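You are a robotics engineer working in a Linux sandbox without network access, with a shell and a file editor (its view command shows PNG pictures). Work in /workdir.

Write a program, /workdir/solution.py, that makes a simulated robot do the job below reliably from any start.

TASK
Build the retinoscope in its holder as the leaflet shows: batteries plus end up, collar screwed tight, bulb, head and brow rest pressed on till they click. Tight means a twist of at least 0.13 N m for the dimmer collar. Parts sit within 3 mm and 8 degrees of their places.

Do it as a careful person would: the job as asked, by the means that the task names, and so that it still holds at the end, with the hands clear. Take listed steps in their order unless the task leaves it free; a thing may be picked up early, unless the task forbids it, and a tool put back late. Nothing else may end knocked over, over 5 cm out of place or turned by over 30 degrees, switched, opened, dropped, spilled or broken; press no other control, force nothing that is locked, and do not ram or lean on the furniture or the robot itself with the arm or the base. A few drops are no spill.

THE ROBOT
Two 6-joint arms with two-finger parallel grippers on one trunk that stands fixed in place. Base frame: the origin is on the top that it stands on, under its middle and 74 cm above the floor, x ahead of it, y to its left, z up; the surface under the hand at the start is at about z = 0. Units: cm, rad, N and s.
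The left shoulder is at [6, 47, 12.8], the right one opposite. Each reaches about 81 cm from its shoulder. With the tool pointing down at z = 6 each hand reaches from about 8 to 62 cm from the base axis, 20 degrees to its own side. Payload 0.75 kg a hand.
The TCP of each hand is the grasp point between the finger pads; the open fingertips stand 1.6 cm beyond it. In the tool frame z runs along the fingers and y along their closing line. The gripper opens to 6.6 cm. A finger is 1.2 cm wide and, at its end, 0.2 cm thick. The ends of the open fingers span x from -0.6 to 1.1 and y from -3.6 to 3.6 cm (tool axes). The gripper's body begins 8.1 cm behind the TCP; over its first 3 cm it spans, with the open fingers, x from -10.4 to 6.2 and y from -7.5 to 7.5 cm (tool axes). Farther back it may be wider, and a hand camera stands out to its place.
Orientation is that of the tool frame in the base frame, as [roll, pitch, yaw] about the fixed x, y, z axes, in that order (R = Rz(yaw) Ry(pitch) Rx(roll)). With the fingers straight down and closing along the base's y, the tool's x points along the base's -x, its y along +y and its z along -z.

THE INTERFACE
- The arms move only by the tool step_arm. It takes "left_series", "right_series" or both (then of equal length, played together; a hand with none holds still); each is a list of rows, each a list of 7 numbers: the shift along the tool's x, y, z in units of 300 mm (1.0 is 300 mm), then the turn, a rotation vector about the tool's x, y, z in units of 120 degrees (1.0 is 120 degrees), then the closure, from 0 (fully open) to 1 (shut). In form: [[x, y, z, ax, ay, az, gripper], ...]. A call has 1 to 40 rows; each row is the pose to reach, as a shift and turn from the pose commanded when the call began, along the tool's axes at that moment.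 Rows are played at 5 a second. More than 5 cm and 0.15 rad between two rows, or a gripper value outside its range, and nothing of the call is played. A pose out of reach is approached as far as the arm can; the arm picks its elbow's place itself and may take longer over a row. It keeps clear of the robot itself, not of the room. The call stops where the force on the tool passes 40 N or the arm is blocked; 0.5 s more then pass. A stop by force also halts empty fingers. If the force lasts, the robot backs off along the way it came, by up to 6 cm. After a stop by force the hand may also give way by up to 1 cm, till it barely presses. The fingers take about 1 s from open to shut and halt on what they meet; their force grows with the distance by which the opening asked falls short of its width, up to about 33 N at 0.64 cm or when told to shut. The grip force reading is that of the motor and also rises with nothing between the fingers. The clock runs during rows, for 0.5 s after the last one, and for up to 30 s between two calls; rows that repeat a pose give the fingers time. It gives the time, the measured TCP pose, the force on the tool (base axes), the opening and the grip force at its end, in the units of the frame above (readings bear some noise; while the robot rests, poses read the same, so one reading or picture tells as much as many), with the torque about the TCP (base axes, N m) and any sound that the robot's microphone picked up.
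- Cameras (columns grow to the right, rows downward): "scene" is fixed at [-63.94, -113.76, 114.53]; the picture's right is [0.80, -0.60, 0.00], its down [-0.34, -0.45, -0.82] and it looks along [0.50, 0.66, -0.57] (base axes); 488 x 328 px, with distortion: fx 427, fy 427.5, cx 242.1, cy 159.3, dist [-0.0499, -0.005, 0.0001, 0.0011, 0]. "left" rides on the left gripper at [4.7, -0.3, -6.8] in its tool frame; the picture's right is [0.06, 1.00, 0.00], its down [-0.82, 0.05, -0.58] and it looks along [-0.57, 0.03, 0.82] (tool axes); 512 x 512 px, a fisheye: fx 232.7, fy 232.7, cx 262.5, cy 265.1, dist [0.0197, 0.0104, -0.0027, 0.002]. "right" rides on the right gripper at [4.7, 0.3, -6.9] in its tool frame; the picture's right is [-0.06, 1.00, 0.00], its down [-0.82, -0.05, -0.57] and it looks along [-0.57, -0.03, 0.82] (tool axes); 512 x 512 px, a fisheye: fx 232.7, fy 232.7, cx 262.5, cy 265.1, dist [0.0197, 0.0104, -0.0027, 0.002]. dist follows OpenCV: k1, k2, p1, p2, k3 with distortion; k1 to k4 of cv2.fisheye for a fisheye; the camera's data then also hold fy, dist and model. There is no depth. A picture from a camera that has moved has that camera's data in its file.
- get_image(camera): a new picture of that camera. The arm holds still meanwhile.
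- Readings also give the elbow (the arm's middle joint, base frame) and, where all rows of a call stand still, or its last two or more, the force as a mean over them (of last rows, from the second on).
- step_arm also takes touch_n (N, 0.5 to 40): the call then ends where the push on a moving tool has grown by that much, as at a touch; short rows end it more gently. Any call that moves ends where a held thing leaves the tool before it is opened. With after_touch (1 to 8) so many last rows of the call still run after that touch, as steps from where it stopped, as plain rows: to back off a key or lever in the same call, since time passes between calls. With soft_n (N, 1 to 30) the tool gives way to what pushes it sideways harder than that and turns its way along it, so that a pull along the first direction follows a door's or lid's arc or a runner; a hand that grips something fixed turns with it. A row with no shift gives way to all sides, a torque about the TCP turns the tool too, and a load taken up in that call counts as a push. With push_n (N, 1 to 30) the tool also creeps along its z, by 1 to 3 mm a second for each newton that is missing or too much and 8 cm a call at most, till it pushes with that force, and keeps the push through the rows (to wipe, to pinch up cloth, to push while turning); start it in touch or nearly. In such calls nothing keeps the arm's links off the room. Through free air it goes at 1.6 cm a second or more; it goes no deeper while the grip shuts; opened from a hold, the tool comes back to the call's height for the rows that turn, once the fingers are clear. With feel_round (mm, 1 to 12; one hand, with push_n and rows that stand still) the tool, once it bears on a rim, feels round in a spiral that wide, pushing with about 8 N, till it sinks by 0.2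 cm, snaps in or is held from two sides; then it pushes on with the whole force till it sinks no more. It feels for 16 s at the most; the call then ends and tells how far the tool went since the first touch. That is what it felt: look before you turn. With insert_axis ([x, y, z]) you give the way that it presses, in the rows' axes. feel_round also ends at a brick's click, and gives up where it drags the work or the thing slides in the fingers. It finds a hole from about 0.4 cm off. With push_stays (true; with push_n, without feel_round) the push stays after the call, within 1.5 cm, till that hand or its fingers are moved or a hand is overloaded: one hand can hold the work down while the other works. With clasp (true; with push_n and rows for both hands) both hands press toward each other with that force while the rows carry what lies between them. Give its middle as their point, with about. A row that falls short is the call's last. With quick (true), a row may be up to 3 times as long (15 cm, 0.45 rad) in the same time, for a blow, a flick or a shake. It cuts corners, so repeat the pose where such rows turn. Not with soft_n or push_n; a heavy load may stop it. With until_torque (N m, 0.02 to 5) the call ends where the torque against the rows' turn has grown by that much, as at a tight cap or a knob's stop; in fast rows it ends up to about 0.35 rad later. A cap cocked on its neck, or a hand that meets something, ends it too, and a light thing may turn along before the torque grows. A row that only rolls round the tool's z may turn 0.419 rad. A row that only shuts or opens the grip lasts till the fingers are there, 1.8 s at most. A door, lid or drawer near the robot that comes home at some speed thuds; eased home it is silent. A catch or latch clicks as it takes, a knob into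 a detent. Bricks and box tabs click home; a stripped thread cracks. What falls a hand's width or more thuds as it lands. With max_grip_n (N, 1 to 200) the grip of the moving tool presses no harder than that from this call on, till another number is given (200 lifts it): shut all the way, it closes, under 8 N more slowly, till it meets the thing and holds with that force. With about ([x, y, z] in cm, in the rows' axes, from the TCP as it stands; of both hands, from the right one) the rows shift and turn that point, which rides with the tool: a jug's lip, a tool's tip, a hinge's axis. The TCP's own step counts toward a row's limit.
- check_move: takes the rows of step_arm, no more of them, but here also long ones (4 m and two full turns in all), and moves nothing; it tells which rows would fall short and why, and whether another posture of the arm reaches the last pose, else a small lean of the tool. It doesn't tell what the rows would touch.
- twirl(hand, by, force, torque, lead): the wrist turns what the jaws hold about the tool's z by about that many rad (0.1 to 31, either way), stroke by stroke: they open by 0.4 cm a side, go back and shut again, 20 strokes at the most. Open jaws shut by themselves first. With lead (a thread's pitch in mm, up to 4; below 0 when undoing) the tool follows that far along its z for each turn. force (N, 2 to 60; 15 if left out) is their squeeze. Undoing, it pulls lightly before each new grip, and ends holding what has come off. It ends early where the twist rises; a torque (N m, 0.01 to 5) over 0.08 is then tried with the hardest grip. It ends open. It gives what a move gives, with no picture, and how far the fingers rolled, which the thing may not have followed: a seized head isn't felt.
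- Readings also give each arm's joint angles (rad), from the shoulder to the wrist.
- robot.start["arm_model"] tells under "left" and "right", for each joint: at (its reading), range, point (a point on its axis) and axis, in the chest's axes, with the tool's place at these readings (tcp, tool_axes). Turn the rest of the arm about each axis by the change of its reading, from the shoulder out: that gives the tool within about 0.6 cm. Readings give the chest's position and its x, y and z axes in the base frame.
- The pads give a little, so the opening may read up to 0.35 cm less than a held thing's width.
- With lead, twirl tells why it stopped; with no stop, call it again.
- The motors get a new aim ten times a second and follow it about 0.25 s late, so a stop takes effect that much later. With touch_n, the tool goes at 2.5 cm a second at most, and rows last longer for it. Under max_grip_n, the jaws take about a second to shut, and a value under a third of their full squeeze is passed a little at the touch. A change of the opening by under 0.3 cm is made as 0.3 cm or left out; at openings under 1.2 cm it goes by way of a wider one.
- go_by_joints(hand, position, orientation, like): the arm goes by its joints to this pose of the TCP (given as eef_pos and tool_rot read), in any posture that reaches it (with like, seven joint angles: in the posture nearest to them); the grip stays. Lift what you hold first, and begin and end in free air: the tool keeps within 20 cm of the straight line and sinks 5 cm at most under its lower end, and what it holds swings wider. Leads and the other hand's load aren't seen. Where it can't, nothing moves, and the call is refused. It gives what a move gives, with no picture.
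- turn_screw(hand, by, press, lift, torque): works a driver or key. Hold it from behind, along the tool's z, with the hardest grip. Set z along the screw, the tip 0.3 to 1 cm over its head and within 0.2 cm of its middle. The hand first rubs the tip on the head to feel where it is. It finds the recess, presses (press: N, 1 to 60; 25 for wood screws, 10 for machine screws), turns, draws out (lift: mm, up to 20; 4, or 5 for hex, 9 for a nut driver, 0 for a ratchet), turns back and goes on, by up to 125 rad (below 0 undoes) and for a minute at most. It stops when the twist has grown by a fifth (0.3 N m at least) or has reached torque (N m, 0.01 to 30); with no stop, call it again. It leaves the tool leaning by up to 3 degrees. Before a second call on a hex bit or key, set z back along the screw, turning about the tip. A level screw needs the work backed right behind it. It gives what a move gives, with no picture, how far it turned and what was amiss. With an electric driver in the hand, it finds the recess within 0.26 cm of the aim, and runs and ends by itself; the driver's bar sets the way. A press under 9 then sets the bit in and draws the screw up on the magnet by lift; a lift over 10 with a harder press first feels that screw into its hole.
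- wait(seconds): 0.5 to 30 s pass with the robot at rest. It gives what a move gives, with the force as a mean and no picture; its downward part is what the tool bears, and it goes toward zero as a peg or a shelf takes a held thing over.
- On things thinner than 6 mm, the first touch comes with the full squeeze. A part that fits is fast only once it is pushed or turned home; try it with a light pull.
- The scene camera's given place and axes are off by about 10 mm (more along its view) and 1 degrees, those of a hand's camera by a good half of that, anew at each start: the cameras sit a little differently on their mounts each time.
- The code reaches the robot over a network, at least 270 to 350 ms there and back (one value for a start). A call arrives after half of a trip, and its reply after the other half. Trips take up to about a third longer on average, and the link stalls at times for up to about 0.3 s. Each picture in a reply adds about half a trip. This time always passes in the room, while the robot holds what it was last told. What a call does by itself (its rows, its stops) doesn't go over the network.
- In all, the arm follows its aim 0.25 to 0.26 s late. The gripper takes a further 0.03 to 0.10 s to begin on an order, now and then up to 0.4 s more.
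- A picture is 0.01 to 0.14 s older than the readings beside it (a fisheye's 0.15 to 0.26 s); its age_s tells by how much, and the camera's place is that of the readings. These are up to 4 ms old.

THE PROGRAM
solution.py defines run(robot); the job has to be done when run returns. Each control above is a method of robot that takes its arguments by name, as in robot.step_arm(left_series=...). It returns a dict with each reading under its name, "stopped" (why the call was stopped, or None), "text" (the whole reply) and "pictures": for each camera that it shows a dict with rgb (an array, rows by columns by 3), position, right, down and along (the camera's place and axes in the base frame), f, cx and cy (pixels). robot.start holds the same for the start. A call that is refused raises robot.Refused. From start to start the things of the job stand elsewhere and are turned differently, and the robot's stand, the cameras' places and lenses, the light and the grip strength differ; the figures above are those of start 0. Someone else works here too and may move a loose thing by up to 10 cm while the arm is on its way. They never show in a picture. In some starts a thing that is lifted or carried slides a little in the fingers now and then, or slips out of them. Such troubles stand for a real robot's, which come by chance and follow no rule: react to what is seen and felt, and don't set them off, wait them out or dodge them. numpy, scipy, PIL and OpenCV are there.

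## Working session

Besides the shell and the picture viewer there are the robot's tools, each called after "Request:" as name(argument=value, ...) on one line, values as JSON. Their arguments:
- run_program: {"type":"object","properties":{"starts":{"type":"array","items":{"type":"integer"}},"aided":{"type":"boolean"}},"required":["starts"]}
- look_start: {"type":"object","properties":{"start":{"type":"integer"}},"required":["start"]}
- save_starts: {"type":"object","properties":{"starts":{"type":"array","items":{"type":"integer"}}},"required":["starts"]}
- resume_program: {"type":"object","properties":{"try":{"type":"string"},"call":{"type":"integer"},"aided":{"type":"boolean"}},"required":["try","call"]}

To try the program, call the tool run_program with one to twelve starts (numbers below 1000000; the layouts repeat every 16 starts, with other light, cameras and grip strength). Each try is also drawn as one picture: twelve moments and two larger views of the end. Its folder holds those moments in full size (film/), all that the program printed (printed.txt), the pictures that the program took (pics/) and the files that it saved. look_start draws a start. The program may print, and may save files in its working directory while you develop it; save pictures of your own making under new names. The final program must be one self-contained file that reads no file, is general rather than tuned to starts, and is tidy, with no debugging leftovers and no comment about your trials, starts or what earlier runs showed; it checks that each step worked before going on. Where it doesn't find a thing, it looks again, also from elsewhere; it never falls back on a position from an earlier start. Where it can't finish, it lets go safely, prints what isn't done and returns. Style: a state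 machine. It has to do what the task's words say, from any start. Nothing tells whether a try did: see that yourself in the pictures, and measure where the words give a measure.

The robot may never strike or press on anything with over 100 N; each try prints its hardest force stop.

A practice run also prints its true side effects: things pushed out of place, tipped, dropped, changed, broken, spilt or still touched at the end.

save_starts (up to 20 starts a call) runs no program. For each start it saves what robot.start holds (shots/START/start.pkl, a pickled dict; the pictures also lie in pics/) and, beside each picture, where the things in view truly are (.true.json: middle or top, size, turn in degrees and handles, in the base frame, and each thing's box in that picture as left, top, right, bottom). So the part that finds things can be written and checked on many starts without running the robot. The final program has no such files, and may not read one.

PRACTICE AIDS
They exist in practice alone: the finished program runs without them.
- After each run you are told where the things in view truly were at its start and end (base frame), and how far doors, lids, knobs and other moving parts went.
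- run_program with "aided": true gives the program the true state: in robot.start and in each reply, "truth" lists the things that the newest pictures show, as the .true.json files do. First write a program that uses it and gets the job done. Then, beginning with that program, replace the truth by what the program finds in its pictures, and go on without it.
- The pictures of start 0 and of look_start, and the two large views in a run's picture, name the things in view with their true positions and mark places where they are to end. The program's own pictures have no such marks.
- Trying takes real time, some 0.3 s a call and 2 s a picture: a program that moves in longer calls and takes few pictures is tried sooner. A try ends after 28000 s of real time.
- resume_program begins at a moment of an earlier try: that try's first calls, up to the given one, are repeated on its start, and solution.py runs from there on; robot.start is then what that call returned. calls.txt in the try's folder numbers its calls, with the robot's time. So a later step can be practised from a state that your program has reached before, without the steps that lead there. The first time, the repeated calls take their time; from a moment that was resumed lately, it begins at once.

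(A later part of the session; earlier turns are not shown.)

```bash
cd /workdir; cat src/ca_find.py
```

```text
# ---------------------------------------------------------------- finding things

# How a thing can rest, as turns about its x and y.
RESTS = {'board': [(0, 0)], 'holder': [(0, 0)], 'handle': [(0, 0), (0, 90), (180, 0)],
         'battery': [(0, 0), (90, 0), (180, 0)], 'sleeve': [(0, 0), (90, 0)],
         'collar': [(0, 0), (120, 0), (180, 0)], 'bulb': [(0, 0), (90, 0)],
         'head': [(0, 0), (92, 0), (-90, 0), (0, 90), (0, -90), (180, 0)], 'brow rest': [(0, 0), (90, 0), (-90, 0), (180, 0)]}
FOLDS = {'handle': 6, 'head': 1, 'brow rest': 1, 'board': 1, 'holder': 1}
TELLING = np.float32([0.65 if name in METALS else 1 for name in COLOURS])[:, None]
UPENDED = pose([0, 0, 3], about(EX, 180))      # the sleeve is alike at both ends
GRID = 0.5
SPOTS = np.mgrid[-5:50:GRID, -38:38:GRID].transpose(1, 2, 0)


def spread(poses, points):
    return points @ np.swapaxes(poses[..., :3, :3], -1, -2) + poses[..., None, :3, 3]


def attitudes(kind):
    return [about(EX, rx) @ about(EY, ry) for rx, ry in RESTS[kind]]


def twins(kind, T, steps=24, keyed=True):
    """The poses in which the part looks as it does at T; unless keyed, the handle counts as round."""
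    count = FOLDS.get(kind, steps) if keyed or kind != 'handle' else steps
    poses = [T @ pose(R=about(EZ, 360 * k / count)) for k in range(count)]
    return np.array(poses + [P @ UPENDED for P in poses if kind == 'sleeve'])


def marks_of(scene):
    return [b for b in scene if b.kind in ('board', 'holder')]


def floor_at(points, marks):
    """The height of the table, the board or the holder's plate under the points."""
    floor = np.zeros(points.shape[:-1])
    for mark in marks:
        size = mark.solids[0].corners.max(0)
        over = (abs(carry(inv(mark.T), points)[..., :2]) < size[:2]).all(-1)
        floor = np.where(over, np.maximum(floor, size[2]), floor)
    return floor


def clearance(kind, poses, marks):
    """How far a thing at these poses is above what lies under it."""
    corners = spread(poses, Body(kind).corners[::2])
    return (corners[..., 2] - floor_at(corners, marks)).min(-1)


def laid_flat(kind, T, marks):
    """The pose next to T in which the thing rests flat on what is under it, if there is one."""
    ups = [P[2] for R in attitudes(kind) for P in twins(kind, pose(R=R), 72)[:, :3, :3]]
    up = T[:3, :3] @ max(ups, key=lambda u: u @ T[2, :3])
    level = turned(T, swing(up, EZ), Body(kind, T).centre)
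    height = clearance(kind, level, marks)
    return shifted(level, -height * EZ) if angle(up, EZ) < 9 and abs(height) < 0.4 else None


class Evidence:
    """At half size: what a view shows beyond the known scene, and which paints would explain it."""

    def __init__(self, view, scene):
        self.view, self.size = view, len(view.rgb) // 2
        pixels = 2.0 * np.mgrid[:self.size, :self.size].T + 0.5
        tone = tones(view.sample(view.rgb, pixels)).reshape(-1, 3)
        self.matches = np.array([match(tone, span, (0.15, 0.025, 0.03)) for span in SPANS])
        self.rays = view.rays(pixels).reshape(-1, 3)
        palm = Body('palm', view.tool, PALM[:1])
        self.depth, self.paint, _ = view.cast(self.rays, scene + view.blockers + [palm])
        hand = ((self.paint == PAINT['hand']) | ~view.inside(pixels, 10).ravel()).astype(np.uint8)
        self.depth[cv2.dilate(hand.reshape(self.size, -1), np.ones((7, 7), np.uint8)).ravel() > 0] = 0
        self.depth[self.paint == PAINT['room']] = 0
        self.weigh()

    def add(self, body):
        depth, paint, owner = self.view.cast(self.rays, [body])
        front = (owner == 0) & (depth < self.depth + 0.3)
        self.depth[front], self.paint[front] = depth[front], paint[front]
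        self.weigh()

    def weigh(self):
        every = np.arange(len(self.paint))
        steps = (0, 1, -1, self.size, -self.size)
        explained = np.max([self.matches[np.roll(self.paint, k), every] for k in steps], axis=0)
        self.gains = TELLING * self.matches - explained

    def lookup(self, points):
        """The pixel that shows each point, and whether nothing known hides it."""
        u, v = np.moveaxis(np.clip(self.view.project(points) / 2 + 0.25, 0, self.size - 1).astype(int), -1, 0)
        pixel = v * self.size + u
        return pixel, np.linalg.norm(points - self.view.centre, axis=-1) < self.depth[pixel] + 0.5


class Search:
    """Looks for one kind of thing in the evidence of several views."""

    def __init__(self, kind, evidence, scene):
        self.kind, self.evidence, self.scene = kind, evidence, scene
        self.marks = marks_of(scene)
        self.body, self.flat = Body(kind, pose()), kind in ('board', 'holder')
        self.rng = np.random.default_rng(1)
        triangles = np.concatenate([s.triangles for s in self.body.solids])
        normals = np.concatenate([s.normals[s.faces] for s in self.body.solids])
        paints = np.concatenate([s.paints[s.faces] for s in self.body.solids])
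        areas = np.linalg.norm(cross(triangles[:, 1] - triangles[:, 0], triangles[:, 2] - triangles[:, 0]), axis=1) / 2
        picks = self.rng.permutation(np.searchsorted(np.cumsum(areas), (np.arange(900) + 0.5) / 900 * areas.sum()))
        points = (self.rng.dirichlet(np.ones(3), 900)[:, :, None] * triangles[picks]).sum(1)
        outer = self.body.distance(points + 0.002 * normals[picks]) > 0
        self.points, self.normals, self.paints = points[outer], normals[picks][outer], paints[picks][outer]
        self.area = areas.sum() * outer.mean()

    def scores(self, poses, count=900):
        """The gain in explained pixels for each pose, and how many pixels it would cover."""
        points, normals, paints = self.points[:count], self.normals[:count], self.paints[:count]
        world, turned_normals = spread(poses, points), normals @ np.swapaxes(poses[:, :3, :3], 1, 2)
        total = np.zeros((2, len(poses)))
        for e in self.evidence:
            to = e.view.centre - world
            facing = np.einsum('...i,...i', to, turned_normals)
            row, column = np.nonzero(facing > 0)
            pixel, seen = e.lookup(world[row, column])
            size = seen * facing[row, column] / np.maximum(np.linalg.norm(to[row, column], axis=-1), 12) ** 3
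            total += [np.bincount(row, w, len(poses)) for w in (size * e.gains[paints[column], pixel], size)]
        return total * self.area / len(points) * self.evidence[0].view.f[0] ** 2

    def votes(self):
        """For each spot of the table, how much the air above it looks like this thing."""
        size = np.ptp(self.body.corners, axis=0)
        heights = [1.0] if self.flat else np.arange(0.4 * size.min(), min(size.max(), 6) + 0.8, 0.8)
        points = np.array([np.dstack([SPOTS, np.full(SPOTS.shape[:2], z)]) for z in heights])
        total, count = 0.0, 0.7
        for e in self.evidence:
            pixel, seen = e.lookup(points)
            total, count = total + seen * e.gains[np.unique(self.paints)].max(0)[pixel], count + seen
        blur = 0.25 * np.median(size) / GRID
        return np.max([cv2.GaussianBlur(level, (0, 0), blur) for level in total / count], axis=0)

    def settle(self, rotations, middles):
        """Poses with these rotations and middles, kept from sinking into the floor or floating far above it."""
        poses = np.tile(np.eye(4), (len(rotations), 1, 1))
        poses[:, :3, :3], poses[:, :3, 3] = rotations, middles - rotations @ self.body.middle
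        height = clearance(self.kind, poses, [] if self.flat else self.marks)
        poses[:, 2, 3] += (0 if self.flat else np.clip(height, -0.1, 0.5)) - height
        return poses

    def climb(self, poses, rounds, count, tilt=0.1):
        """Move each pose to a better one nearby, by random steps that get smaller."""
        for scale in np.geomspace(1, 0.2, rounds):
            noise = scale * self.rng.normal(size=(len(poses), 12, 6))
            noise[:, 0] = 0
            noise[:, 1:] *= self.rng.random((len(poses), 11, 6)) < 0.6
            turns = Rotation.from_rotvec((noise[..., 3:] * [tilt * (not self.flat), tilt * (not self.flat), 0.2]).reshape(-1, 3)).as_matrix()
            middles = spread(poses, self.body.middle[None]) + noise[..., :3] * (0.25 + 0.08 * self.body.radius)
            tries = self.settle(turns @ np.repeat(poses[:, :3, :3], 12, 0), middles.reshape(-1, 3))
            gains = self.scores(tries, count)[0].reshape(-1, 12)
            poses = tries[12 * np.arange(len(poses)) + gains.argmax(1)]
        return poses

    def distinct(self, poses, limit, count):
        """The best poses, without near copies."""
        chosen = []
        for T in poses[np.argsort(-self.scores(poses, count)[0])]:
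            if all(not self.alike(T, other) for other in chosen):
                chosen.append(T)
                if len(chosen) == limit:
                    break
        return np.array(chosen)

    def alike(self, A, B):
        columns = [0, 2] if FOLDS.get(self.kind) == 1 else [2]
        return (np.linalg.norm(carry(A, self.body.middle) - carry(B, self.body.middle)) < 0.3 * self.body.radius
                and (A[:3, columns] * B[:3, columns]).sum(0).min() > 0.94)

    def rough(self, near=None, radius=14.0):
        """For a few places, best first, the pose that the colours speak for most."""
        votes = self.votes()
        if near is not None:
            votes[np.linalg.norm(SPOTS - near[:2], axis=-1) > radius] = -1
        for _ in range(4):
            odds = np.exp((votes - votes.max()) / 0.1).ravel()
            spots = SPOTS.reshape(-1, 2)[self.rng.choice(len(odds), 1200, p=odds / odds.sum())]
            rests = np.array(attitudes(self.kind))[self.rng.integers(len(RESTS[self.kind]), size=len(spots))]
            yaws = Rotation.from_rotvec(self.rng.uniform(0, 2 * np.pi, (len(spots), 1)) * EZ).as_matrix()
            poses = self.settle(yaws @ rests, np.c_[spots, np.full(len(spots), -9.0)])
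            poses = self.climb(self.distinct(poses, 20, 70), 5, 120)
            T = self.distinct(self.climb(self.distinct(poses, 6, 300), 6, 350), 1, 900)[0]
            yield T
            votes[np.linalg.norm(SPOTS - carry(T, self.body.middle)[:2], axis=-1) < min(self.body.radius, 3)] = -1

    def rivals(self, T):
        """Poses at the place of T in each way of resting, and those that differ from them in details only."""
        middle, poses = carry(T, self.body.middle), [T]
        for R in attitudes(self.kind):
            yaws = range(0, 360, 20) if abs(R[2, 2]) < 0.9 or self.kind in FOLDS else [0]
            tries = self.settle(np.array([about(EZ, yaw) @ R for yaw in yaws]), middle * [1, 1, -1])
            poses += list(self.climb(self.distinct(tries, 2, 200), 5, 200, tilt=0.03))
        gains = self.scores(np.array(poses))[0]
        poses = self.distinct(np.array(poses)[gains >= gains.max() - 0.45 * abs(gains.max())], 7, 900)
        flips = {'head': [about(EZ, 180)], 'brow rest': [about(EZ, 180)], 'handle': [about(EY, 180)], 'bulb': [about(EY, 180)]}
        poses = list(poses) + [turned(poses[0], poses[0][:3, :3] @ R @ poses[0][:3, :3].T, carry(poses[0], self.body.middle))
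                               for R in flips.get(self.kind, [])]
        return self.distinct(np.array(poses), 9, 900)

    def sharpen(self, T):
        """Fit the edges from T on; where the thing then lies flat, lay it exactly so."""
        body, views = Body(self.kind, T), [e.view for e in self.evidence]
        views = sorted(views, key=lambda v: -Edges(v, body, self.scene + [body] + v.blockers).weights.sum())[:4]
        scene = self.scene + [body]
        groups = fit(views, [body], scene, [loose([body], 0.35, 7)], (6, 3, 2))
        level = laid_flat(self.kind, body.T, self.marks)
        if level is not None:
            free, body.T = body.T, level
            flat = fit(views, [body], scene, [loose([body], (0.2, 0.2, 0.04), (0.1, 0.1, 5))], (4, 3, 2))
            found, body.T, level = support(flat)[0], free, body.T
            if found > 0.93 * support(groups)[0]:
                groups, body.T = flat, level
        gain, pixels = self.scores(body.T[None])[:, 0]
        body.found, body.share = support(groups)
        body.fill, body.merit = gain / (pixels + 50), body.found * body.share + gain / 100
        if self.kind == 'handle':
            body.merit += 0.15 * turn_foot(body, views, scene)
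        return body

    def jostled(self, body):
        """Fit again from poses close by, since a fit may stick on a highlight or a shadow."""
        for k in range(40):
            if body.share > 0.45 - 0.003 * k:
                break
            T = shifted(turned(body.T, turn(self.rng.normal(0, 0.09, 3)), body.centre), self.rng.normal(0, 0.3, 3))
            body = max(body, self.sharpen(T), key=lambda b: b.merit)
        return body

    def best(self, near=None):
        self.tried = []
        for place in self.rough(near):
            self.tried += [self.sharpen(T) for T in self.rivals(place)]
            best = max(self.tried, key=lambda b: b.merit)
            if best.share > 0.36 and best.fill > 0.15:
                break
        return best if near is None else self.jostled(best)


class Patch:
    """The pixels of a view around the brow rest, to be compared with a shaded drawing of it."""

    def __init__(self, view, part, scene):
        scale = view.f[0] / np.linalg.norm(part.centre - view.centre)
        grid = np.mgrid[-3.6 * scale:3.6 * scale:0.5, -3.6 * scale:3.6 * scale:0.5].T + view.project(part.centre)
        self.view, self.shape, self.rays = view, grid.shape[:2], view.rays(grid).reshape(-1, 3)
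        self.depth, self.paint, _ = view.cast(self.rays, scene + view.blockers)
        around = Body('around', part.T, [Solid(softened(5.4, 2.9, 1.0, 1.0, -0.25, 2.65, 0.9), 'grey', spacing=9)])
        self.keep = (view.inside(grid) & (view.cast(self.rays, [around])[2] == 0).reshape(self.shape))[::2, ::2]
        self.seen = view.sample(view.rgb, grid)[::2, ::2][self.keep] + 5.0

    def misses(self, part):
        """What is left of each pixel's colour, once the light on each surface is chosen to fit."""
        depth, paint, owner = self.view.cast(self.rays, [part])
        own = (owner == 0) & (depth < self.depth + 0.1)
        points = self.view.centre + self.rays * np.where(own, depth, np.minimum(self.depth, 99))[:, None]
        normals = unit(cross(*np.gradient(points.reshape(*self.shape, 3), axis=(0, 1)))).reshape(-1, 3)
        local = abs(carry(inv(part.T), points) - [0, 0, 1.2])
        shade = np.exp(-np.linalg.norm(np.maximum(local - [1.9, 0.4, 0.4], 0), axis=1))[:, None]
        albedo = own * np.where(paint == PAINT['steel'], 1.3, 1)
        terms = [albedo[:, None] * np.c_[own, normals, normals[:, 2:] ** [2, 3]]]
        ground = np.c_[shade ** [0, 1, 3], shade * unit(points - part.centre)[:, :2]]
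        terms += [(~own & (self.paint == k))[:, None] * ground for k in np.unique(self.paint)]
        terms = cv2.GaussianBlur(np.float32(np.hstack(terms)).reshape(*self.shape, -1), (0, 0), 2.8)[::2, ::2][self.keep]
        weighted = terms * (150 / self.seen.mean(1, keepdims=True)) ** GAMMA
        light = np.linalg.solve(weighted.T @ terms + 0.01 * np.eye(terms.shape[1]), weighted.T @ (self.seen / 150) ** GAMMA)
        return (150 * np.maximum(terms @ light, 0) ** (1 / GAMMA) - self.seen) / 20


def find_tab(part, views, scene):
    """Of the eight poses of the brow rest with nearly one outline, take the one whose drawing is most like the views."""
    patches, steps = [Patch(view, part, scene) for view in views], np.diag([0.04] * 3 + [0.03] * 3)

    def misses(T):
        return np.vstack([patch.misses(Body(part.kind, T)) for patch in patches])

    def moved(T, d):
        return shifted(turned(T, turn(d[3:]), carry(T, 1.2 * EZ)), d[:3])

    def polished(T):
        miss = misses(T)
        weight = (1 + (miss ** 2).sum(1, keepdims=True)) ** -0.5
        J = np.array([((misses(moved(T, d)) - miss) * weight).ravel() for d in steps])
        return moved(T, -1.5 * steps @ np.linalg.solve(J @ J.T + np.eye(6), J @ (miss * weight).ravel()))

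    def cost(T):
        return np.log1p((misses(T) ** 2).sum(1)).sum() + 1500 * max(-clearance(part.kind, T, marks_of(scene)) - 0.15, 0)

    poses = [part.T @ turned(pose(), about(EZ, z) @ about(EX, x), 1.2 * EZ) for z in (0, 180) for x in (0, 90, 180, 270)]
    for count in (8, 6, 4, 2):
        poses = sorted(map(polished, poses[:count]), key=cost)
    flat = laid_flat(part.kind, poses[0], marks_of(scene))
    part.T = poses[0] if flat is None else flat


def turn_foot(handle, views, scene):
    """Turn the handle about its axis till the edges of its six-sided foot match the views; tells how clear that is."""
    foot, start, yaws = handle.solids[0], handle.T, np.arange(-30, 30, 2.0)
    ledge = (foot.points[:, 2] > 2.09) * np.where(np.hypot(*foot.points[:, :2].T) > 1.68, 1, -1)
    totals = np.zeros(len(yaws))
    for (k, yaw), view in itertools.product(enumerate(yaws), views):
        handle.T = start @ pose(R=about(EZ, yaw))
        front = (foot.normals @ carry(inv(handle.T), view.centre) > foot.offsets)[foot.sides].any(1)
        points = carry(handle.T, foot.points)
        pixels = view.project(points)
        along = view.project(carry(handle.T, foot.points + foot.tangents * foot.lengths[:, None])) - pixels
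        depth, _, owner = view.cast(view.rays(pixels), scene + view.blockers)
        seen = front & view.inside(pixels) & ((depth > np.linalg.norm(points - view.centre, axis=1) - 0.08) | (owner < 0))
        sides = view.sample(view.rgb, pixels + np.array([-0.9, 0.9])[:, None, None] * unit(along)[:, ::-1] * [1, -1])
        contrast = np.linalg.norm(sides[0] - sides[1], axis=1)
        totals[k] += (seen * (1 + ledge) * np.linalg.norm(along, axis=1)) @ (contrast / (contrast + 15) - 0.3)
    totals = (np.roll(totals, 1) + 2 * totals + np.roll(totals, -1)) / 4
    before, best, after = totals[np.arange(-1, 2) + totals.argmax() - len(yaws) * (totals.argmax() > 0)]
    handle.T = start @ pose(R=about(EZ, yaws[totals.argmax()] + (after - before) / (2 * best - before - after + 1e-9)))
    return best - np.median(totals)


def label_side(holder, views):
    """How much brighter the holder's plate is along its front, where the label belongs, than along its back."""
    strip = np.mgrid[-3:3:0.1, 3.7:4.8:0.1, 1.05:1.06].reshape(3, -1).T
    total = 0.0
    for view in views:
        light = []
        for side in (-1, 1):
            points = carry(holder.T, strip * [1, side, 1])
            pixels = view.project(points)
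            seen = view.inside(pixels) & (view.cast(view.rays(pixels), [holder] + view.blockers)[1] == PAINT['teal'])
            if seen.mean() > 0.6:
                grey = view.sample(view.rgb, pixels[seen][None])[0].min(-1)
                light.append(np.log(np.percentile(grey, 90) / np.percentile(grey, 20)))
        total += np.clip(light[0] - light[1], -0.5, 0.5) if len(light) == 2 else 0
    return total


def find_leaflet(views):
    """The leaflet's stand, from the outline along which the table's colour ends at its foot."""
    bare, count = 0.0, 0.5
    for evidence in (Evidence(view, []) for view in views):
        pixel, seen = evidence.lookup(np.dstack([SPOTS, 0 * SPOTS[..., 0]]))
        bare, count = bare + seen * (evidence.matches[PAINT['table']][pixel] - 0.5), count + seen
    band = np.mgrid[-2.75:3:0.5, -24.5:25:1.0].reshape(2, -1).T
    signs = np.where((band[:, 0] > 0) & (abs(band[:, 1]) < 21), -1, 1)
    places, best = np.mgrid[36:50:GRID, -14:14.1:1.0].reshape(2, -1).T, (-np.inf,)
    for yaw in np.arange(-27, 28, 1.5):
        cells = np.round((places[:, None] + band @ about(EZ, yaw)[:2, :2].T - SPOTS[0, 0]) / GRID).astype(int)
        totals = np.pad(bare / count, ((0, 40), (0, 40)))[cells[..., 0], cells[..., 1]] @ signs
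        best = max(best, (totals.max(), yaw, *places[totals.argmax()]))
    return Body('leaflet', pose([*best[2:], 0], about(EZ, best[1])))
```

```bash
cd /workdir; cat src/f_cell.py
```

```text
# ---------------------------------------------------------------- the workplace

PARKS = {'left': pose([26, 30, 24], tool_axes(-45)), 'right': pose([27, -36, 24], tool_axes(30))}
COARSE_FINGER = np.vstack([s.skin(1.2) for s in FINGERS[1]])
RAISE_ARM = np.array([0, -1, 0, 0, 0.6, 0])
SIGHTLINE = unit([-0.27, 0, 1])
OVERVIEWS = {'left': [(22, 8, -50, 15, 28), (18, 4, -115, 20, 30), (24, -4, -80, 25, 32)],
             'right': [(24, -8, 60, 15, 30), (14, -4, 100, 15, 31), (8, -18, 140, 5, 29), (14, -22, 20, 5, 29), (12, -22, -60, -5, 28)]}
CONSPICUOUS = ('sleeve', 'battery', 'head', 'collar', 'handle', 'bulb', 'brow rest')
DRIFT = np.diag(np.r_[[0] * 9, [0.0015] * 3, [0.04] * 3, [0] * 7] ** 2)


class Trouble(Exception):
    """A step did not work."""


def share_of(body, views):
    """The share of the body's edges that these views showed in place."""
    return support([g for view in views for g in view.edges if g.body is body])[1]


class Cell:
    """The two hands, the things that are known to be around, and moves that keep clear of them."""

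    def __init__(self, robot):
        self.robot = robot
        self.hands = [Hand(robot, 'left'), Hand(robot, 'right')]
        self.fixtures = [Body('mast', pose()), Body('backdrop', pose())]
        self.fixtures += [Body('pedestal', pose(hand.shoulder * [1, 1, 0])) for hand in self.hands]
        self.board = self.holder = None
        self.loose, self.stack = [], []
        self.unseen = 12.0      # the height up to which there may be things that are not known
        self.rng = np.random.default_rng(0)

    @property
    def marks(self):
        return [b for b in (self.board, self.holder) if b]

    @property
    def scene(self):
        return self.fixtures + self.marks + self.loose + self.stack

    def without(self, part):
        return [b for b in self.scene if b is not part]

    def other(self, hand):
        return self.hands[hand is self.hands[0]]

    def rooms(self, hand, path, alone=False):
        """Along a path, how far the hand, its load and its arm stay from each kind of hindrance."""
        tools = np.array([hand.true(hand.chain(q)[2], q) for q in path])
        points = [finger_points([hand.width], COARSE_FINGER)[0], BULK_SKIN]
        points += [carry(hand.hold, hand.load.corners[::3])] if hand.load else []
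        arms, others = np.array([arm_points(hand, q) for q in path]), self.without(hand.load)
        far = self.other(hand)
        far = np.vstack([arm_points(far, far.q), carry(far.T, np.vstack([BULK_CORNERS, np.zeros(3)]))])
        near = np.concatenate([arms, spread(tools, np.vstack([BULK_CORNERS, np.zeros(3)]))], 1)
        apart = np.linalg.norm(near[:, :, None] - far, axis=-1).min((1, 2)) - 6 + 99 * alone
        points = spread(tools, np.vstack(points))
        return tools, np.array([room_for(points, others), room_for(arms[:, 3:], others, 7) - 3.5, apart,
                                3 * (own_room(tools, arms) - 3.3), points[..., 2].min(1) - self.unseen])

    def route(self, hand, q):
        """A path of joint angles to q that keeps clear of things: a lift at both ends, bent further where it has to be."""
        low, high = np.maximum(hand.limits[:, 0] + 0.1, [-9, -9, 0.5, -9, 0.3, -9]), hand.limits[:, 1] - 0.1

        def trial(vias):
            stops = [hand.q, *np.clip(np.reshape(vias, (-1, 6)), low, high), q]
            path = [p for a, b in zip(stops, stops[1:]) for p in hand.sweep(a, b)]
            tools, rooms = self.rooms(hand, [hand.q] + path)
            ends = [rooms[:, [k]] - 0.3 + 0.25 * np.linalg.norm(tools[:, :3, 3] - tools[k, :3, 3], axis=1) for k in (0, -1)]
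            lack = np.maximum(np.minimum(np.minimum(*ends), 2.5) - rooms, 0)
            safe = (rooms[:4] > np.minimum(rooms[:4, [0, -1]].min(1, keepdims=True) - 0.3, 1.0)).all()
            return (lack * (1 + lack)).sum() + 3 * (not safe), safe, path

        tries = []
        for lifts in sorted(itertools.product((0, 0.12, 0.3, 0.55), repeat=2), key=sum):
            vias = [end + lift * RAISE_ARM for end, lift in zip((hand.q, q), lifts)]
            lack, safe, path = trial([via for via, lift in zip(vias, lifts) if lift])
            if not lack:
                return path
            tries.append((lack, safe, path, np.array([vias[0], np.mean(vias, axis=0), vias[1]])))
        best = min(tries, key=lambda t: t[0])
        for _ in range(250):
            change = self.rng.normal(0, [0.2, 0.15, 0.2, 0.3, 0.25, 0.5], (3, 6)) * self.rng.choice([0.25, 0.6, 1.5])
            vias = best[3] + change * (self.rng.random((3, 1)) < 0.5) * (self.rng.random(6) < 0.6)
            best = min(best, (*trial(vias), vias), key=lambda t: t[0])
            if best[0] < 0.3:
                break
        if not best[1]:
            raise Trouble(f'no free way for the {hand.name} hand')
        return best[2]

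    def travel(self, hand, T):
        far = self.other(hand)
        if gap(far.T, PARKS[far.name])[0] > 3 and gap(T, PARKS[hand.name])[0] > 3:
            self.travel(far, PARKS[far.name])
        hand.shunned.append(T)
        if hand.follow(self.route(hand, hand.joints(T)))['stopped'] or gap(hand.T, T)[0] > 1.5:
            raise Trouble(f'the {hand.name} hand did not get to its place')
        hand.shunned.pop()

    def shoot(self, hand):
        view = hand.view(hand.picture())
        far = self.other(hand)
        view.blockers += [Body('palm', far.T, PALM + [LENS_BLOCK])] + [Body('palm', f.T, f.solids) for f in fingers_at(far.T, far.width)]
        return view

    def look(self, hand, bodies=(), beliefs=(), view=None):
        """Take a picture, and correct the arm's errors, its load's place and the beliefs about the bodies by it."""
        view, load = view or self.shoot(hand), [hand.load] * bool(hand.load)
        beliefs = list(beliefs) + [self.find_load(view) for _ in load]
        arm = Belief(hand.doubt + DRIFT).link([view] + view.blockers[:2] + load, hand.T[:3, 3], view.basis)
        slid = loose([self.board], (0.04, 0.04, 1e-3), (0.01, 0.01, 0.2))
        view.edges = fit([view], load + list(bodies) + self.marks, self.scene, [arm, slid] + beliefs)
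        held = hand.load.T if load else None
        hand.flaws, hand.doubt = hand.flaws + arm.moved, arm.doubt
        hand.update()
        if load:
            hand.hold = inv(hand.T) @ held
            hand.update()
        return view

    def find_load(self, view):
        """Put the held part where the view shows it, should it have slid or turned between the pads."""
        hand, scene = view.hand, self.scene
        part, R, pads = hand.load, hand.T[:3, :3], carry(hand.T, [0.33, 0, 0.8])
        before, between = part.T, carry(hand.T, block((0, 0.33, 0.66), (0,), (-0.5, 0.3, 0.9, 1.4)))
        swings = 2 if part.kind == 'handle' else 1

        def pinched(shift, tilt):
            spread = np.diag(np.r_[shift, 0.03, shift, np.radians([0.4, tilt, 0.5])] ** 2)
            return Belief(spread).link([part], pads, np.kron(np.eye(2), R))

        def settled(T):
            """How likely the pose next to T is: the farther the part would have slid, the more it has to show."""
            part.T = T
            found, share = support(fit([view], [part], scene, [pinched(0.15, 3)]))
            slide = np.linalg.norm(carry(part.T @ inv(before), pads) - pads) + gap(before, part.T)[1] / 20 / swings
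            return np.log1p(found * share) - 0.6 * slide, share, part.T

        odds, share, _ = settled(before)
        tries = []
        if share < 0.42:
            along, down = part.axis * np.sign(-part.axis[2]), unit(R[2, 1] * R[:, 1] - EZ)
            slides = [d * way for way in (along, down) for d in (0.3, 0.6, 0.9, 1.3, 1.7)] + [0 * EZ, -0.35 * along, -0.7 * along]
            for slide, pivot in itertools.product(slides, 8 * np.arange(-2 * swings, 2 * swings + 1)):
                part.T = turned(shifted(before, slide), about(R[:, 1], pivot), pads)
                if part.distance(between).min() < 0:
                    tries.append((promise(view, part, scene, 5), part.T))
        tries = [settled(T) for _, T in sorted(tries, key=lambda t: -t[0])[:4]]
        part.T = max([(odds + 0.2, share, before)] + tries, key=lambda t: t[0])[2]
        return pinched(0.12, 2.5)

    def gaze(self, hand, point, heading, lean, distance):
        """The tool's pose from which the camera sees the point, clear of the fingers."""
        R = tool_axes(heading, lean)
        return pose(point - R @ (distance * SIGHTLINE + hand.mount[:3, 3]), R)

    def free(self, hand, T, room=2.2):
        return np.isfinite(hand.strain(T)) and self.rooms(hand, [hand.joints(T)], alone=True)[1].min() > room

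    def survey(self, stray):
        """Look over the table with both hands, from places that stray so far from the usual ones."""
        self.unseen, views = 12.0, []
        for hand in self.hands:
            pictures, widths = [], []
            for overview in OVERVIEWS[hand.name]:
                x, y, heading, lean, distance = overview + self.rng.normal(size=5) * stray * [5, 6, 20, 6, 0]
                places = (self.gaze(hand, np.array([x, y, 0]), heading, lean, distance + more) for more in range(0, 16, 3))
                T = next((T for T in places if self.free(hand, T)), None)
                if T is not None:
                    self.travel(hand, T)
                    hand.grip(OPEN)
                    views.append(self.look(hand) if self.holder else self.shoot(hand))
                    pictures, widths = pictures + [views[-1].picture], widths + [hand.width]
            if hand.mount is hand.nominal:
                hand.grip(3.0)
                hand.mount = find_mount(pictures + [hand.picture()], widths + [hand.width], hand.nominal)
                hand.grip(OPEN)
        if not self.holder or min(share_of(mark, views) for mark in self.marks) < 0.2:
            self.find_marks(views)
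        self.unseen = 6.0
        return views

    def find_marks(self, views):
        for view in views:
            view.T = view.tool @ view.hand.mount
        evidence = [Evidence(view, self.fixtures) for view in views]
        marks = [Body(kind, next(Search(kind, evidence, []).rough()), SHAPES[kind][:count]) for kind, count in (('board', 1), ('holder', 2))]
        arms = [Belief(hand.doubt) for hand in self.hands]
        for view in views:
            arms[self.hands.index(view.hand)].link([view] + view.blockers[:2], view.tool[:3, 3], view.basis)

        def level(mark):
            return loose([mark], (1.5, 1.5, 1e-3), (0.01, 0.01, 8))

        def together(reaches):
            return support(fit(views, marks, self.fixtures + marks, arms + [level(b) for b in marks], reaches))[0]

        together((32, 24, 16, 10, 6, 4))
        boards = [Body('board', marks[0].T @ pose(R=about(EZ, yaw))) for yaw in range(0, 360, 90)]
        marks[0] = max(boards, key=lambda b: np.prod(support(fit(views, [b], self.fixtures + [b], [level(b)], (5, 3)))))
        holders = []
        for yaw in (0, 90):
            marks[1] = Body('holder', marks[1].T @ pose(R=about(EZ, yaw)))
            holders.append((together((16, 10, 6, 4, 3)), marks[1]))
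        marks[1] = max(holders, key=lambda h: h[0])[1]
        together((16, 10, 6, 4))
        shakes = [loose([view] + view.blockers[:2], 0.04, 0.1, view.tool[:3, 3]) for view in views]
        groups = fit(views, marks, self.fixtures + marks, arms + shakes + [level(b) for b in marks], (5, 3, 2))
        if min(support([g for g in groups if g.body is mark])[1] for mark in marks) < 0.2:
            raise Trouble('the board and the holder are not both seen')
        if label_side(marks[1], views) < 0:
            marks[1].T = marks[1].T @ pose(R=about(EZ, 180))
        for hand, arm in zip(self.hands, arms):
            hand.flaws, hand.doubt = hand.flaws + arm.moved, arm.doubt
            hand.update()
        for part in self.stack:
            part.T = marks[1].T @ inv(self.holder.T) @ part.T
        self.board, self.holder = marks
        self.fixtures[1] = find_leaflet(views)

    def find_parts(self, views, kinds):
        """Find these loose parts; a doubtful one waits till the plain ones no longer confuse the search."""
        self.loose, kinds = [], sorted(kinds, key=CONSPICUOUS.index)
        evidence = [Evidence(view, self.scene) for view in views]
        for least in (0.33, 0.22, 0.12):
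            for kind in list(kinds):
                part = Search(kind, evidence, self.scene).best()
                if part.share > least and part.fill > 0.05:
                    kinds.remove(kind)
                    self.loose.append(part)
                    for e in evidence:
                        e.add(part)

    def viewpoints(self, part):
        """A hand and two of its poses that show the part well from different sides."""
        options, points, others = [], carry(part.T, part.corners[::5]), self.without(part)
        for hand in self.hands:
            places = []
            for heading in range(0, 360, 24):
                for lean in (25, 10, -5):
                    for distance in (17, 21, 26):
                        T = self.gaze(hand, part.centre, heading, lean, distance + 0.3 * part.radius)
                        if self.free(hand, T):
                            way = points + np.linspace(0.05, 0.6, 12)[:, None, None] * (carry(T, hand.mount[:3, 3]) - points)
                            hidden = (room_for(np.swapaxes(way, 0, 1), others, 0.5) < 0).mean()
                            places.append((hand.strain(T) + 4 * hidden + (25 - lean) / 30 + (distance - 17) / 8, heading, T))
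                            break
            parked = gap(hand.T, PARKS[hand.name])[0] < 3
            for (cost, heading, A), (more, other, B) in itertools.combinations(places, 2):
                apart = min(abs(wrap(heading - other)), 130)
                options.append((cost + more + 0.3 * parked + 4 * (1 - apart / 130) ** 2, hand, [A, B]))
        if not options:
            raise Trouble(f'the {part.kind} cannot be looked at')
        _, hand, places = min(options, key=lambda option: option[0])
        return hand, sorted(places, key=lambda T: abs(hand.joints(T) - hand.q).max())

    def look_round(self, part):
        """Two close views of the part's place."""
        hand, places = self.viewpoints(part)
        views = []
        for T in places:
            self.travel(hand, T)
            hand.grip(OPEN)
            views.append(self.look(hand))
        return views

    def inspect(self, part):
        """Find the part anew from close by; it may have been moved."""
        views, others = self.look_round(part), self.without(part)
        found = Search(part.kind, [Evidence(view, others) for view in views], others).best(part.centre)
        if found.share < 0.19 or found.fill < (0.1 if found.share < 0.3 else 0.02):
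            return None
        if found.kind == 'brow rest':
            find_tab(found, views, others)
        part.T, part.share, part.fill = found.T, found.share, found.fill
        return views

    def refit(self, part, view):
        """Correct a resting part's pose by one more view; tells the share of its edges that show."""
        tries, before = [], part.T
        for reaches in ((3, 2), (8, 4, 2)):
            part.T = before
            groups = fit([view], [part], self.scene, [loose([part], (0.25, 0.25, 0.02), (0.5, 0.5, 4))], reaches)
            tries.append((support(groups)[1], part.T))
        share, part.T = max(tries, key=lambda t: t[0])
        return share

    def missing(self, views, parts):
        """Those of the parts that the views should show well and do not."""
        gone = []
        for part in parts:
            twin = Body(part.kind, part.T)
            groups = fit(views, [twin], self.without(part) + [twin], [loose([twin], 0.25, 3)], (6, 3))
            found, share = support(groups)
            part.seen = (found, share)
            if share < 0.12 and sum(g.weights.sum() for g in groups) > 30:
                gone.append(part)
        return gone
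```

```bash
cd /workdir; cat src/g_job.py
```

```text
# ---------------------------------------------------------------- the job

ORDER = ('handle', 'battery', 'battery', 'collar', 'bulb', 'sleeve', 'head', 'brow rest')
# The height of a part's foot above the table: where it is let go, where it meets the rim, and where it is free.
SEATS = {'handle': (1.2, 3.4, 3.4), 'battery': (9.8, 12.0, 12.0), 'collar': (11.4, 12.0, 12.0), 'bulb': (13.1, 14.1, 14.1),
         'sleeve': (12.5, 14.1, 16.3), 'head': (14.2, 15.5, 16.3), 'brow rest': (20.4, 21.0, 21.0)}
# For a part that clicks: the height on it and the opening at which fingertips press it.
CLICKS = {'bulb': (2.4, 0.0), 'head': (6.8, 1.7), 'brow rest': (1.8, 1.7)}
TWISTS = (0, 17, -17, 30)   # degrees by which the handle's foot is turned for one try after the other
COLLAR_TIGHT, BATTERY_TOP = 11.1, 11.7
TIGHT = 0.25            # N m as read, which leaves well over 0.13 N m beyond the wrist's friction
FINGERTIP = np.array([0.36, 0, 1.6])
PATIENCE = 14           # setbacks with one part before the job is given up


class Job(Cell):
    """The state machine: each state does its work, checks it, and returns the next state."""

    def __init__(self, robot):
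        super().__init__(robot)
        self.todo, self.unsure = list(ORDER), []
        self.part = self.leg = self.goal = None
        self.begin()

    @property
    def kind(self):
        return self.todo[0]

    @property
    def hand(self):
        return self.leg.hand

    @property
    def clicked(self):
        return sum(hand.clicks for hand in self.hands) > 0

    def work(self):
        state = self.search
        while state and self.setbacks < PATIENCE:
            try:
                state = state()
            except (Trouble, self.robot.Refused) as trouble:
                state = self.setback(trouble, self.recover)

    def setback(self, why, state):
        print(f'{self.kind}: {why}')
        self.setbacks += 1
        return state

    # States that find and fetch a part.

    def search(self):
        views = self.survey(stray=min(self.surveys, 1.5))
        self.surveys += 1
        self.find_parts(views, self.todo)
        if any(b.kind == self.kind for b in self.loose):
            self.mounted = False
            return self.locate
        return self.setback('not seen on the table', self.check if self.mounted else self.search)

    def locate(self):
        candidates = [b for b in self.loose if b.kind == self.kind]
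        if not candidates:
            return self.search
        self.part = candidates[self.setbacks // 3 % len(candidates)] if self.part not in candidates or self.setbacks > 2 else self.part
        before = self.part.centre
        views = self.inspect(self.part)
        if views is None:
            return self.setback('not where it was', self.search)
        if self.surveys < 2 and self.missing(views, [b for b in self.loose if b is not self.part]):
            return self.setback('another part has been moved', self.search)
        return self.locate if np.linalg.norm(self.part.centre - before) > 4 and self.part.share < 0.3 else self.pick

    def pick(self):
        part = self.part
        self.leg = self.choose_leg()
        hand, leg = self.hand, self.leg
        self.travel(hand, part.T @ leg.grasp @ pose([0, 0, -HOVER]))
        hand.grip(leg.width + leg.play)
        before = part.T
        view = self.look(hand)
        if self.refit(part, view) < 0.12 or gap(before, part.T)[0] > 1:
            part.T = before
            return self.setback('not where it was', self.check if self.mounted else self.locate)
        if self.surveys < 2 and self.missing([view], [b for b in self.loose if b is not part]):
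            return self.setback('another part has been moved', self.search)
        T = part.T @ leg.grasp
        hand.approach(T @ pose([0, 0, -0.8]), -T[:3, 2], [0, 0, 1.0], min(0.12, leg.play / 8))
        hand.glide(T)
        if gap(hand.T, T)[0] > 0.3 and hand.force[2] < 12:
            hand.glide(T)
        if gap(hand.T, T)[0] > 0.6 or hand.force[2] > 20:
            raise Trouble('the fingers did not get round it')
        hand.grip(0, rest=5)
        hand.load, hand.hold = part, self.pinched(inv(hand.T) @ part.T)
        self.hold_on()
        self.mounted = False
        lift = SEATS[self.kind][2] + 1.5 - part.T[2, 3] if part.T[2, 3] > 9 else 0
        hand.move(shifted(hand.T, 2.2 * EZ), 0.6, rest=0)
        hand.move(shifted(hand.T, max(2.0, lift - 2.2) * EZ), 1.2)
        return self.carry

    def carry(self):
        hand, part = self.hand, self.part
        for arrived in (False, True, True):
            self.hold_on()
            view = self.look_at_stack(hand) if arrived else self.look(hand)
            if share_of(part, [view]) < 0.06:
                raise Trouble('not seen between the fingers')
            distance, twist = min(gap(inv(self.leg.grasp), T) for T in twins(part.kind, hand.hold, 72, self.leg.final))
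            if distance > 0.35 or twist > 7:
                self.leg = self.choose_leg()
            elif arrived:
                break
            height = SEATS[self.kind][2] - SEATS[self.kind][0] + 2.0 if self.leg.final else 3.0
            self.travel(hand, shifted(self.leg.goal, height * EZ) @ self.leg.grasp)
        return self.insert if self.leg.final else self.set_down

    def set_down(self):
        hand, part = self.hand, self.part
        goal = self.as_held(self.leg.goal)
        hand.approach(shifted(goal, 0.5 * EZ) @ inv(hand.hold), EZ, hand.hold[:3, 3], 0.3)
        hand.glide(shifted(goal, -0.15 * EZ) @ inv(hand.hold), 0.15)
        self.release()
        part.T = goal
        return self.locate

    # States that put it in its place.

    def insert(self):
        hand, part = self.hand, self.part
        home, rim, free = SEATS[self.kind]
        deep = rim - min(0.8, 0.45 * (rim - home))
        self.goal = self.aimed(TWISTS[self.tries % len(TWISTS)] if self.kind == 'handle' else 0)

        def at_height(z, aside=0 * EZ):
            return shifted(self.goal, (z - home) * EZ + aside) @ inv(hand.hold)

        hand.approach(at_height(free + 0.5), EZ, hand.hold[:3, 3], 0.1)
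        self.hold_on()
        self.mounted = True
        if free > rim:
            hand.glide(at_height(rim + 0.4), 0.3)
        hand.glide(at_height(rim - 0.7), 0.15)
        for k, radius in enumerate((0, 0, 0.1, 0.1, 0.15, 0.2) + (0.15, 0.25) * (self.kind != 'handle')):
            if self.height() < deep - 0.1 or not self.holds(hand):
                break
            aside = radius * about(EZ, 137 * (k + self.tries)) @ EX
            hand.wiggle(at_height(rim, aside), hand.hold[:3, 3], 4 if self.kind == 'brow rest' else 9)
        self.lower(home, deep)
        if self.kind == 'handle':
            entered = self.height() < home + 0.8 and angle(part.axis, EZ) < 9
        else:
            entered = self.clicked or self.height() < deep
        if not entered:
            return self.withdraw
        self.goal = shifted(part.T, (home - self.height()) * EZ)
        if self.kind == 'bulb':
            self.push_home(hand, hand.hold[:3, 3], 24)
        self.release()
        return self.check

    def withdraw(self):
        hand = self.hand
        hand.relax()
        hand.move(shifted(hand.T, (SEATS[self.kind][2] + 2 - self.height()) * EZ), 0.7)
        self.hold_on()
        self.mounted, self.tries = False, self.tries + 1
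        return self.carry if self.tries % len(TWISTS) else self.setback('it does not go in', self.recover)

    def check(self):
        """See where the part has ended up on the instrument."""
        part, (home, rim, _) = self.part, SEATS[self.kind]
        self.loose += [part] * (part not in self.loose)
        part.T = self.goal
        views = self.look_round(part)
        if self.kind == 'battery' and not self.sticks_out(part, views):
            return self.count_batteries(views)
        if self.find_mounted(part, views) < 0.14:
            return self.setback('not seen on the instrument', self.search)
        aside = np.linalg.norm(part.T[:2, 3] - self.holder.T[:2, 3])
        if self.kind == 'battery' or self.height() > home + 0.55 * (rim - home) or angle(part.axis, EZ) > 9 or aside > 0.7:
            return self.setback('not in its place', self.pick)
        if self.kind in CLICKS and not self.clicked:
            if self.presses < 4:
                return self.press
            self.unsure.append(self.kind)
        return self.screw if self.kind == 'collar' else self.advance

    def count_batteries(self, views):
        self.loose.remove(self.part)
        if self.battery_shows(views):
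            self.todo = [kind for kind in self.todo if kind != 'battery']
        elif self.todo[1] == 'battery':
            self.todo.pop(0)
        else:
            return self.setback('the handle is not full', self.search)
        return self.begin()

    def screw(self):
        collar = self.part
        hand, R = self.from_above(collar.T[:3, 3] + 1.2 * EZ, range(0, 360, 10), leans=(0,), roll=-1.7)
        self.travel(hand, pose(collar.T[:3, 3] + 7 * EZ, R))
        hand.grip(5.2)
        self.look_at_stack(hand, collar)
        T, tight = pose(collar.T[:3, 3] + 1.1 * EZ, R), False
        for stroke in range(12):
            if stroke == 0 or gap(hand.T, T)[0] > 0.25:
                hand.approach(T, EZ, np.zeros(3), 0.1)
            hand.grip(0, 8, rest=5)
            if abs(hand.width - 3.65) > 0.4:
                raise Trouble('the fingers missed the collar')
            tight = hand.roll(3.4, 0.15, until_torque=0.07)['stopped'] and self.wring(hand)
            hand.grip(5.2, rest=3)
            if tight:
                break
            hand.roll(hand.joints(T)[5] - hand.q[5], 0.4)
        hand.move(shifted(hand.T, 6 * EZ))
        if not tight:
            return self.setback('it does not get tight', self.pick)
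        return self.advance

    def press(self):
        part, (height, opening) = self.part, CLICKS[self.kind]
        headings = heading_of(part.T[:3, 1]) + np.arange(0, 360, 180 if part.kind in FOLDS else 15)
        hand, R = self.from_above(carry(part.T, height * EZ) + 1.6 * EZ, headings, leans=(0, 8, -8, 16, -16, 25, -25))
        tip = FINGERTIP - 0.53 * EX * np.sign(np.round(R[2, 0], 2))

        def over(gap_left):
            return pose(carry(part.T, height * EZ) + gap_left * EZ - R @ tip, R)

        self.travel(hand, over(4.5))
        hand.grip(opening or 1.6)
        self.look_at_stack(hand, part)
        hand.approach(over(0.45), EZ, tip)
        if not opening:
            hand.glide(over(0.2), 0.15)
            hand.grip(0, 8, rest=4)
        hand.glide(over(-0.3), 0.15)
        self.push_home(hand, tip, 36, shove=self.presses > 0)
        self.presses += 1
        hand.relax()
        hand.grip(1.7)
        hand.move(shifted(hand.T, 4.5 * EZ), 0.8)
        return self.check if self.clicked else self.setback('no click', self.check)

    def advance(self):
        home = COLLAR_TIGHT if self.kind == 'collar' else SEATS[self.kind][0]
        self.part.T = shifted(self.part.T, (home - self.height()) * EZ)
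        self.loose.remove(self.part)
        self.stack.append(self.part)
        self.todo.pop(0)
        return self.begin()

    def begin(self):
        self.setbacks = self.surveys = self.tries = self.presses = 0
        self.mounted = False    # whether the part was last known to be on the instrument
        for hand in self.hands:
            hand.clicks, hand.shunned = 0, []
        return self.locate if self.todo else None

    def recover(self):
        """Get the hands free: lay down what is still held, let go and draw back."""
        for hand in self.hands:
            hand.shunned.append(hand.T)
            hand.relax()
            if hand.load and self.holds(hand):
                hand.move(shifted(hand.T, 3 * EZ), 0.8)
                leg = self.find_leg(direct=False)
                if leg and self.holds(hand):
                    self.leg, self.mounted = leg, False
                    self.travel(hand, shifted(leg.goal, 3 * EZ) @ leg.grasp)
                    return self.set_down
            if hand.T[2, 3] < 12 or hand.load or hand.closure > 0:
                hand.load = None
                hand.grip(min(hand.width + 1.2, OPEN), rest=3)
                hand.move(shifted(hand.T, 5 * EZ), 0.8)
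        return self.check if self.mounted else self.search

    def leave(self):
        """Let go, take the hands away, and tell what is not done."""
        for hand in self.hands:
            try:
                if hand.load:
                    self.release()
                self.travel(hand, PARKS[hand.name])
                hand.grip(OPEN)
            except (Trouble, self.robot.Refused) as trouble:
                print(trouble)
        undone = self.todo + [f'the click of the {kind}' for kind in self.unsure]
        print('Not done: ' + ', '.join(undone) if undone else 'The retinoscope is built.')

    # What the states share.

    def find_leg(self, direct):
        home, _, free = SEATS[self.kind]
        facing = self.stack[-1] if self.kind == 'brow rest' else self.holder
        goal = pose([*self.holder.T[:2, 3], home], about(EZ, heading_of(facing.T[:3, 0])))
        return plan(self.hands, self.part, twins(self.kind, goal), free - home, self.without(self.part), direct)

    def choose_leg(self):
        """The next leg; the handle goes to its seat only from standing, when its six sides show well."""
        held = any(hand.load for hand in self.hands)
        leg = self.find_leg(self.kind != 'handle' or (self.leg.final if held else self.part.axis[2] > 0.98))
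        if leg is None:
            raise Trouble('no way to take it')
        if self.kind == 'sleeve' and leg.goal[2, 2] < -0.9:
            self.part.T, leg.goal, leg.grasp = self.part.T @ UPENDED, leg.goal @ UPENDED, UPENDED @ leg.grasp
            leg.hand.hold = inv(leg.hand.T) @ self.part.T
        return leg

    def pinched(self, hold):
        """The part's pose in the tool, once the pads have centred it and turned it square to them."""
        part = self.part
        if part.kind in ('head', 'brow rest') or abs(hold[1, 2]) > 0.7:
            normal = max([*hold[:3, :3].T, *-hold[:3, :3].T], key=lambda n: n[1])
            R = swing(normal, EY)
        else:
            R = swing(hold[:3, 2], hold[:3, 2] * [1, 0, 1])
        hold = turned(hold, R, FINGERTIP / 2)
        return shifted(hold, -EY * carry(hold, part.middle)[1])

    def holds(self, hand):
        return -0.5 < hand.width - self.leg.width < 0.35

    def hold_on(self):
        if not self.holds(self.hand):
            raise Trouble('not held as it should be')

    def as_held(self, goal):
        """The goal, turned about its axis so that the hand comes to it as planned."""
        if self.kind in ('head', 'brow rest'):
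            return goal
        tool = (goal @ self.leg.grasp)[:3, :3]
        return min(twins(self.kind, goal, 360, self.leg.final), key=lambda T: abs(T[:3, :3] @ self.hand.hold[:3, :3].T - tool).sum())

    def aimed(self, twist):
        """The goal on the axis of the instrument as last seen."""
        goal = self.as_held(self.leg.goal)
        R = about(EZ, twist) @ goal[:3, :3]
        if self.kind == 'brow rest':
            R = about(EZ, wrap(heading_of(self.stack[-1].T[:3, 0]) - heading_of(R[:, 0]), 180)) @ R
        return self.aimed_at(R)

    def aimed_at(self, R):
        if not self.stack:
            return pose([*self.holder.T[:2, 3], SEATS['handle'][0]], R)
        return pose(carry(self.stack[0].T, (SEATS[self.kind][0] - SEATS['handle'][0]) * EZ), R)

    def height(self):
        """How high the part's foot is, measured from the handle's foot once that is in its seat."""
        return self.part.T[2, 3] - (self.stack[0].T[2, 3] - SEATS['handle'][0] if self.stack else 0)

    def lower(self, home, deep):
        """Once the held part has entered, lower it to its seat with the head's lens to the front; end with a look at it."""
        hand, part = self.hand, self.part
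        for turn_number in range(3):
            sink = self.height() - home + 0.2 if home + 0.3 + 0.3 * turn_number < self.height() < deep else 0
            skew = wrap(heading_of(self.goal[:3, 0]) - heading_of(part.T[:3, 0])) * (self.kind == 'head' and self.height() < deep)
            if sink or abs(skew) > 1.5:
                hand.glide(turned(shifted(hand.T, -sink * EZ), about(EZ, skew), part.T[:3, 3]), 0.25)
            elif turn_number:
                break
            self.hold_on()
            self.look_at_stack(hand, lean=1.5)

    def upright_stack(self, parts, lean):
        """Stand the parts on the holder's axis; tells the belief that they may lean a little as one."""
        rise = self.part.T[2, 3] - self.height()
        for part in parts:
            part.T = pose([*self.holder.T[:2, 3], part.T[2, 3] - rise], swing(part.axis, EZ) @ part.T[:3, :3])
        return [loose(parts, (0.02, 0.02, 0.12), (lean, lean, 1), parts[0].T[:3, 3])] if parts else []

    def look_at_stack(self, hand, top=None, lean=0.6):
        """Look at the instrument; top is a part that sits on it."""
        parts = self.stack + [top] * bool(top)
        return self.look(hand, parts[::-1], self.upright_stack(parts, lean))

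    def find_mounted(self, part, views):
        """Fit the part to the views, at or above its goal; tells the share of its edges that show."""
        scene, tries, (home, _, free) = self.scene, [], SEATS[part.kind]
        beliefs = self.upright_stack(self.stack, 0.6)
        if beliefs:
            fit(views, self.stack, scene, beliefs)
        goal = self.aimed_at(swing(self.goal[:3, 2], EZ) @ self.goal[:3, :3])
        for rise in np.arange(-1.8 * (part.kind == 'battery'), free - home + 1, 0.3):
            part.T = shifted(goal, rise * EZ)
            tries.append((sum(promise(view, part, scene, 4) for view in views), part.T))
        part.T = max(tries, key=lambda t: t[0])[1]
        return support(fit(views, [part], scene, [loose([part], 0.25, (4, 4, 0.3))], (8, 4, 2)))[1]

    def sticks_out(self, battery, views):
        """Whether a battery's colours show above the handle."""
        others = self.without(battery)
        poses = np.array([pose([*self.holder.T[:2, 3], z]) for z in np.arange(8.2, 12.1, 0.4)])
        gains, pixels = Search('battery', [Evidence(view, others) for view in views], others).scores(poses)
        self.fills = gains / (pixels + 50)
        return self.fills.max() > 0.35

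    def battery_shows(self, views):
        """Whether a battery's bright top fills the handle's mouth."""
        points = layer(np.vstack([circle(r) for r in (0.4, 0.6, 0.8)]) + self.holder.T[:2, 3], BATTERY_TOP)
        self.light = [np.percentile(view.sample(view.rgb, view.project(points)[None]).mean(-1), 30) for view in views]
        return min(self.light) > 95

    def from_above(self, point, headings, leans, roll=None):
        """The hand and the axes of its tool that come down on the point with most ease."""
        options = []
        for hand, heading, lean in itertools.product(self.hands, headings, leans):
            T = pose(point, tool_axes(heading, lean))
            cost = hand.strain(T) + hand.strain(shifted(T, 5 * EZ)) + abs(lean) / 6
            options.append((cost + (0 if roll is None else 3 * abs(hand.solve(T)[5] - roll)), hand, T))
        for cost, hand, T in sorted(options, key=lambda option: option[0]):
            if np.isfinite(cost) and self.free(hand, shifted(T, 6 * EZ), 1.5):
                return hand, T[:3, :3]
        raise Trouble('no hand reaches it from above')

    def wring(self, hand):
        """Turn on with the hardest grip, in small steps; tells whether the twist got to be tight."""
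        hand.grip(0, rest=5)
        twists = [0]
        for _ in range(30):
            hand.roll(0.02, 0.02)
            twists.append(hand.torque[2])
            if np.mean(twists[-2:]) > TIGHT:
                return True
        return False

    def push_home(self, hand, point, most, shove=False):
        """Push that point of the tool down the holder's axis, ever harder, till it clicks or slides; then ease off."""
        R, height = hand.T[:3, :3], carry(hand.T, point)[2]
        for _ in range(16):
            now = carry(hand.T, point)
            if self.clicked or now[2] < height - 0.8:
                break
            T = turned(hand.T, turn(0.6 * turn_vector(R @ hand.T[:3, :3].T)), now)
            T = shifted(T, 0.6 * (self.holder.T[:3, 3] - now) * [1, 1, 0])
            if hand.force[2] > most:
                if shove:
                    hand.bear(T, point, 18, rows=2)
                break
            if hand.bear(T, point, 4)['stopped']:
                break
        hand.relax(0.5)

    def release(self):
        """Open, and rise till the fingertips are above the part."""
        hand, part = self.hand, self.part
        hand.relax(0.5 if self.clicked else 1)
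        hand.load = None
        hand.grip(hand.width + self.leg.play + 0.2, rest=3)
        rise = carry(part.T, part.corners)[:, 2].max() - carry(hand.T, FINGERTIP)[2] + 2.0
        hand.move(shifted(hand.T, 1.5 * EZ), 0.7, rest=0)
        hand.move(shifted(hand.T, max(rise - 1.5, 2.5) * EZ), 1.5)


def run(robot):
    job = Job(robot)
    job.work()
    job.leave()
```

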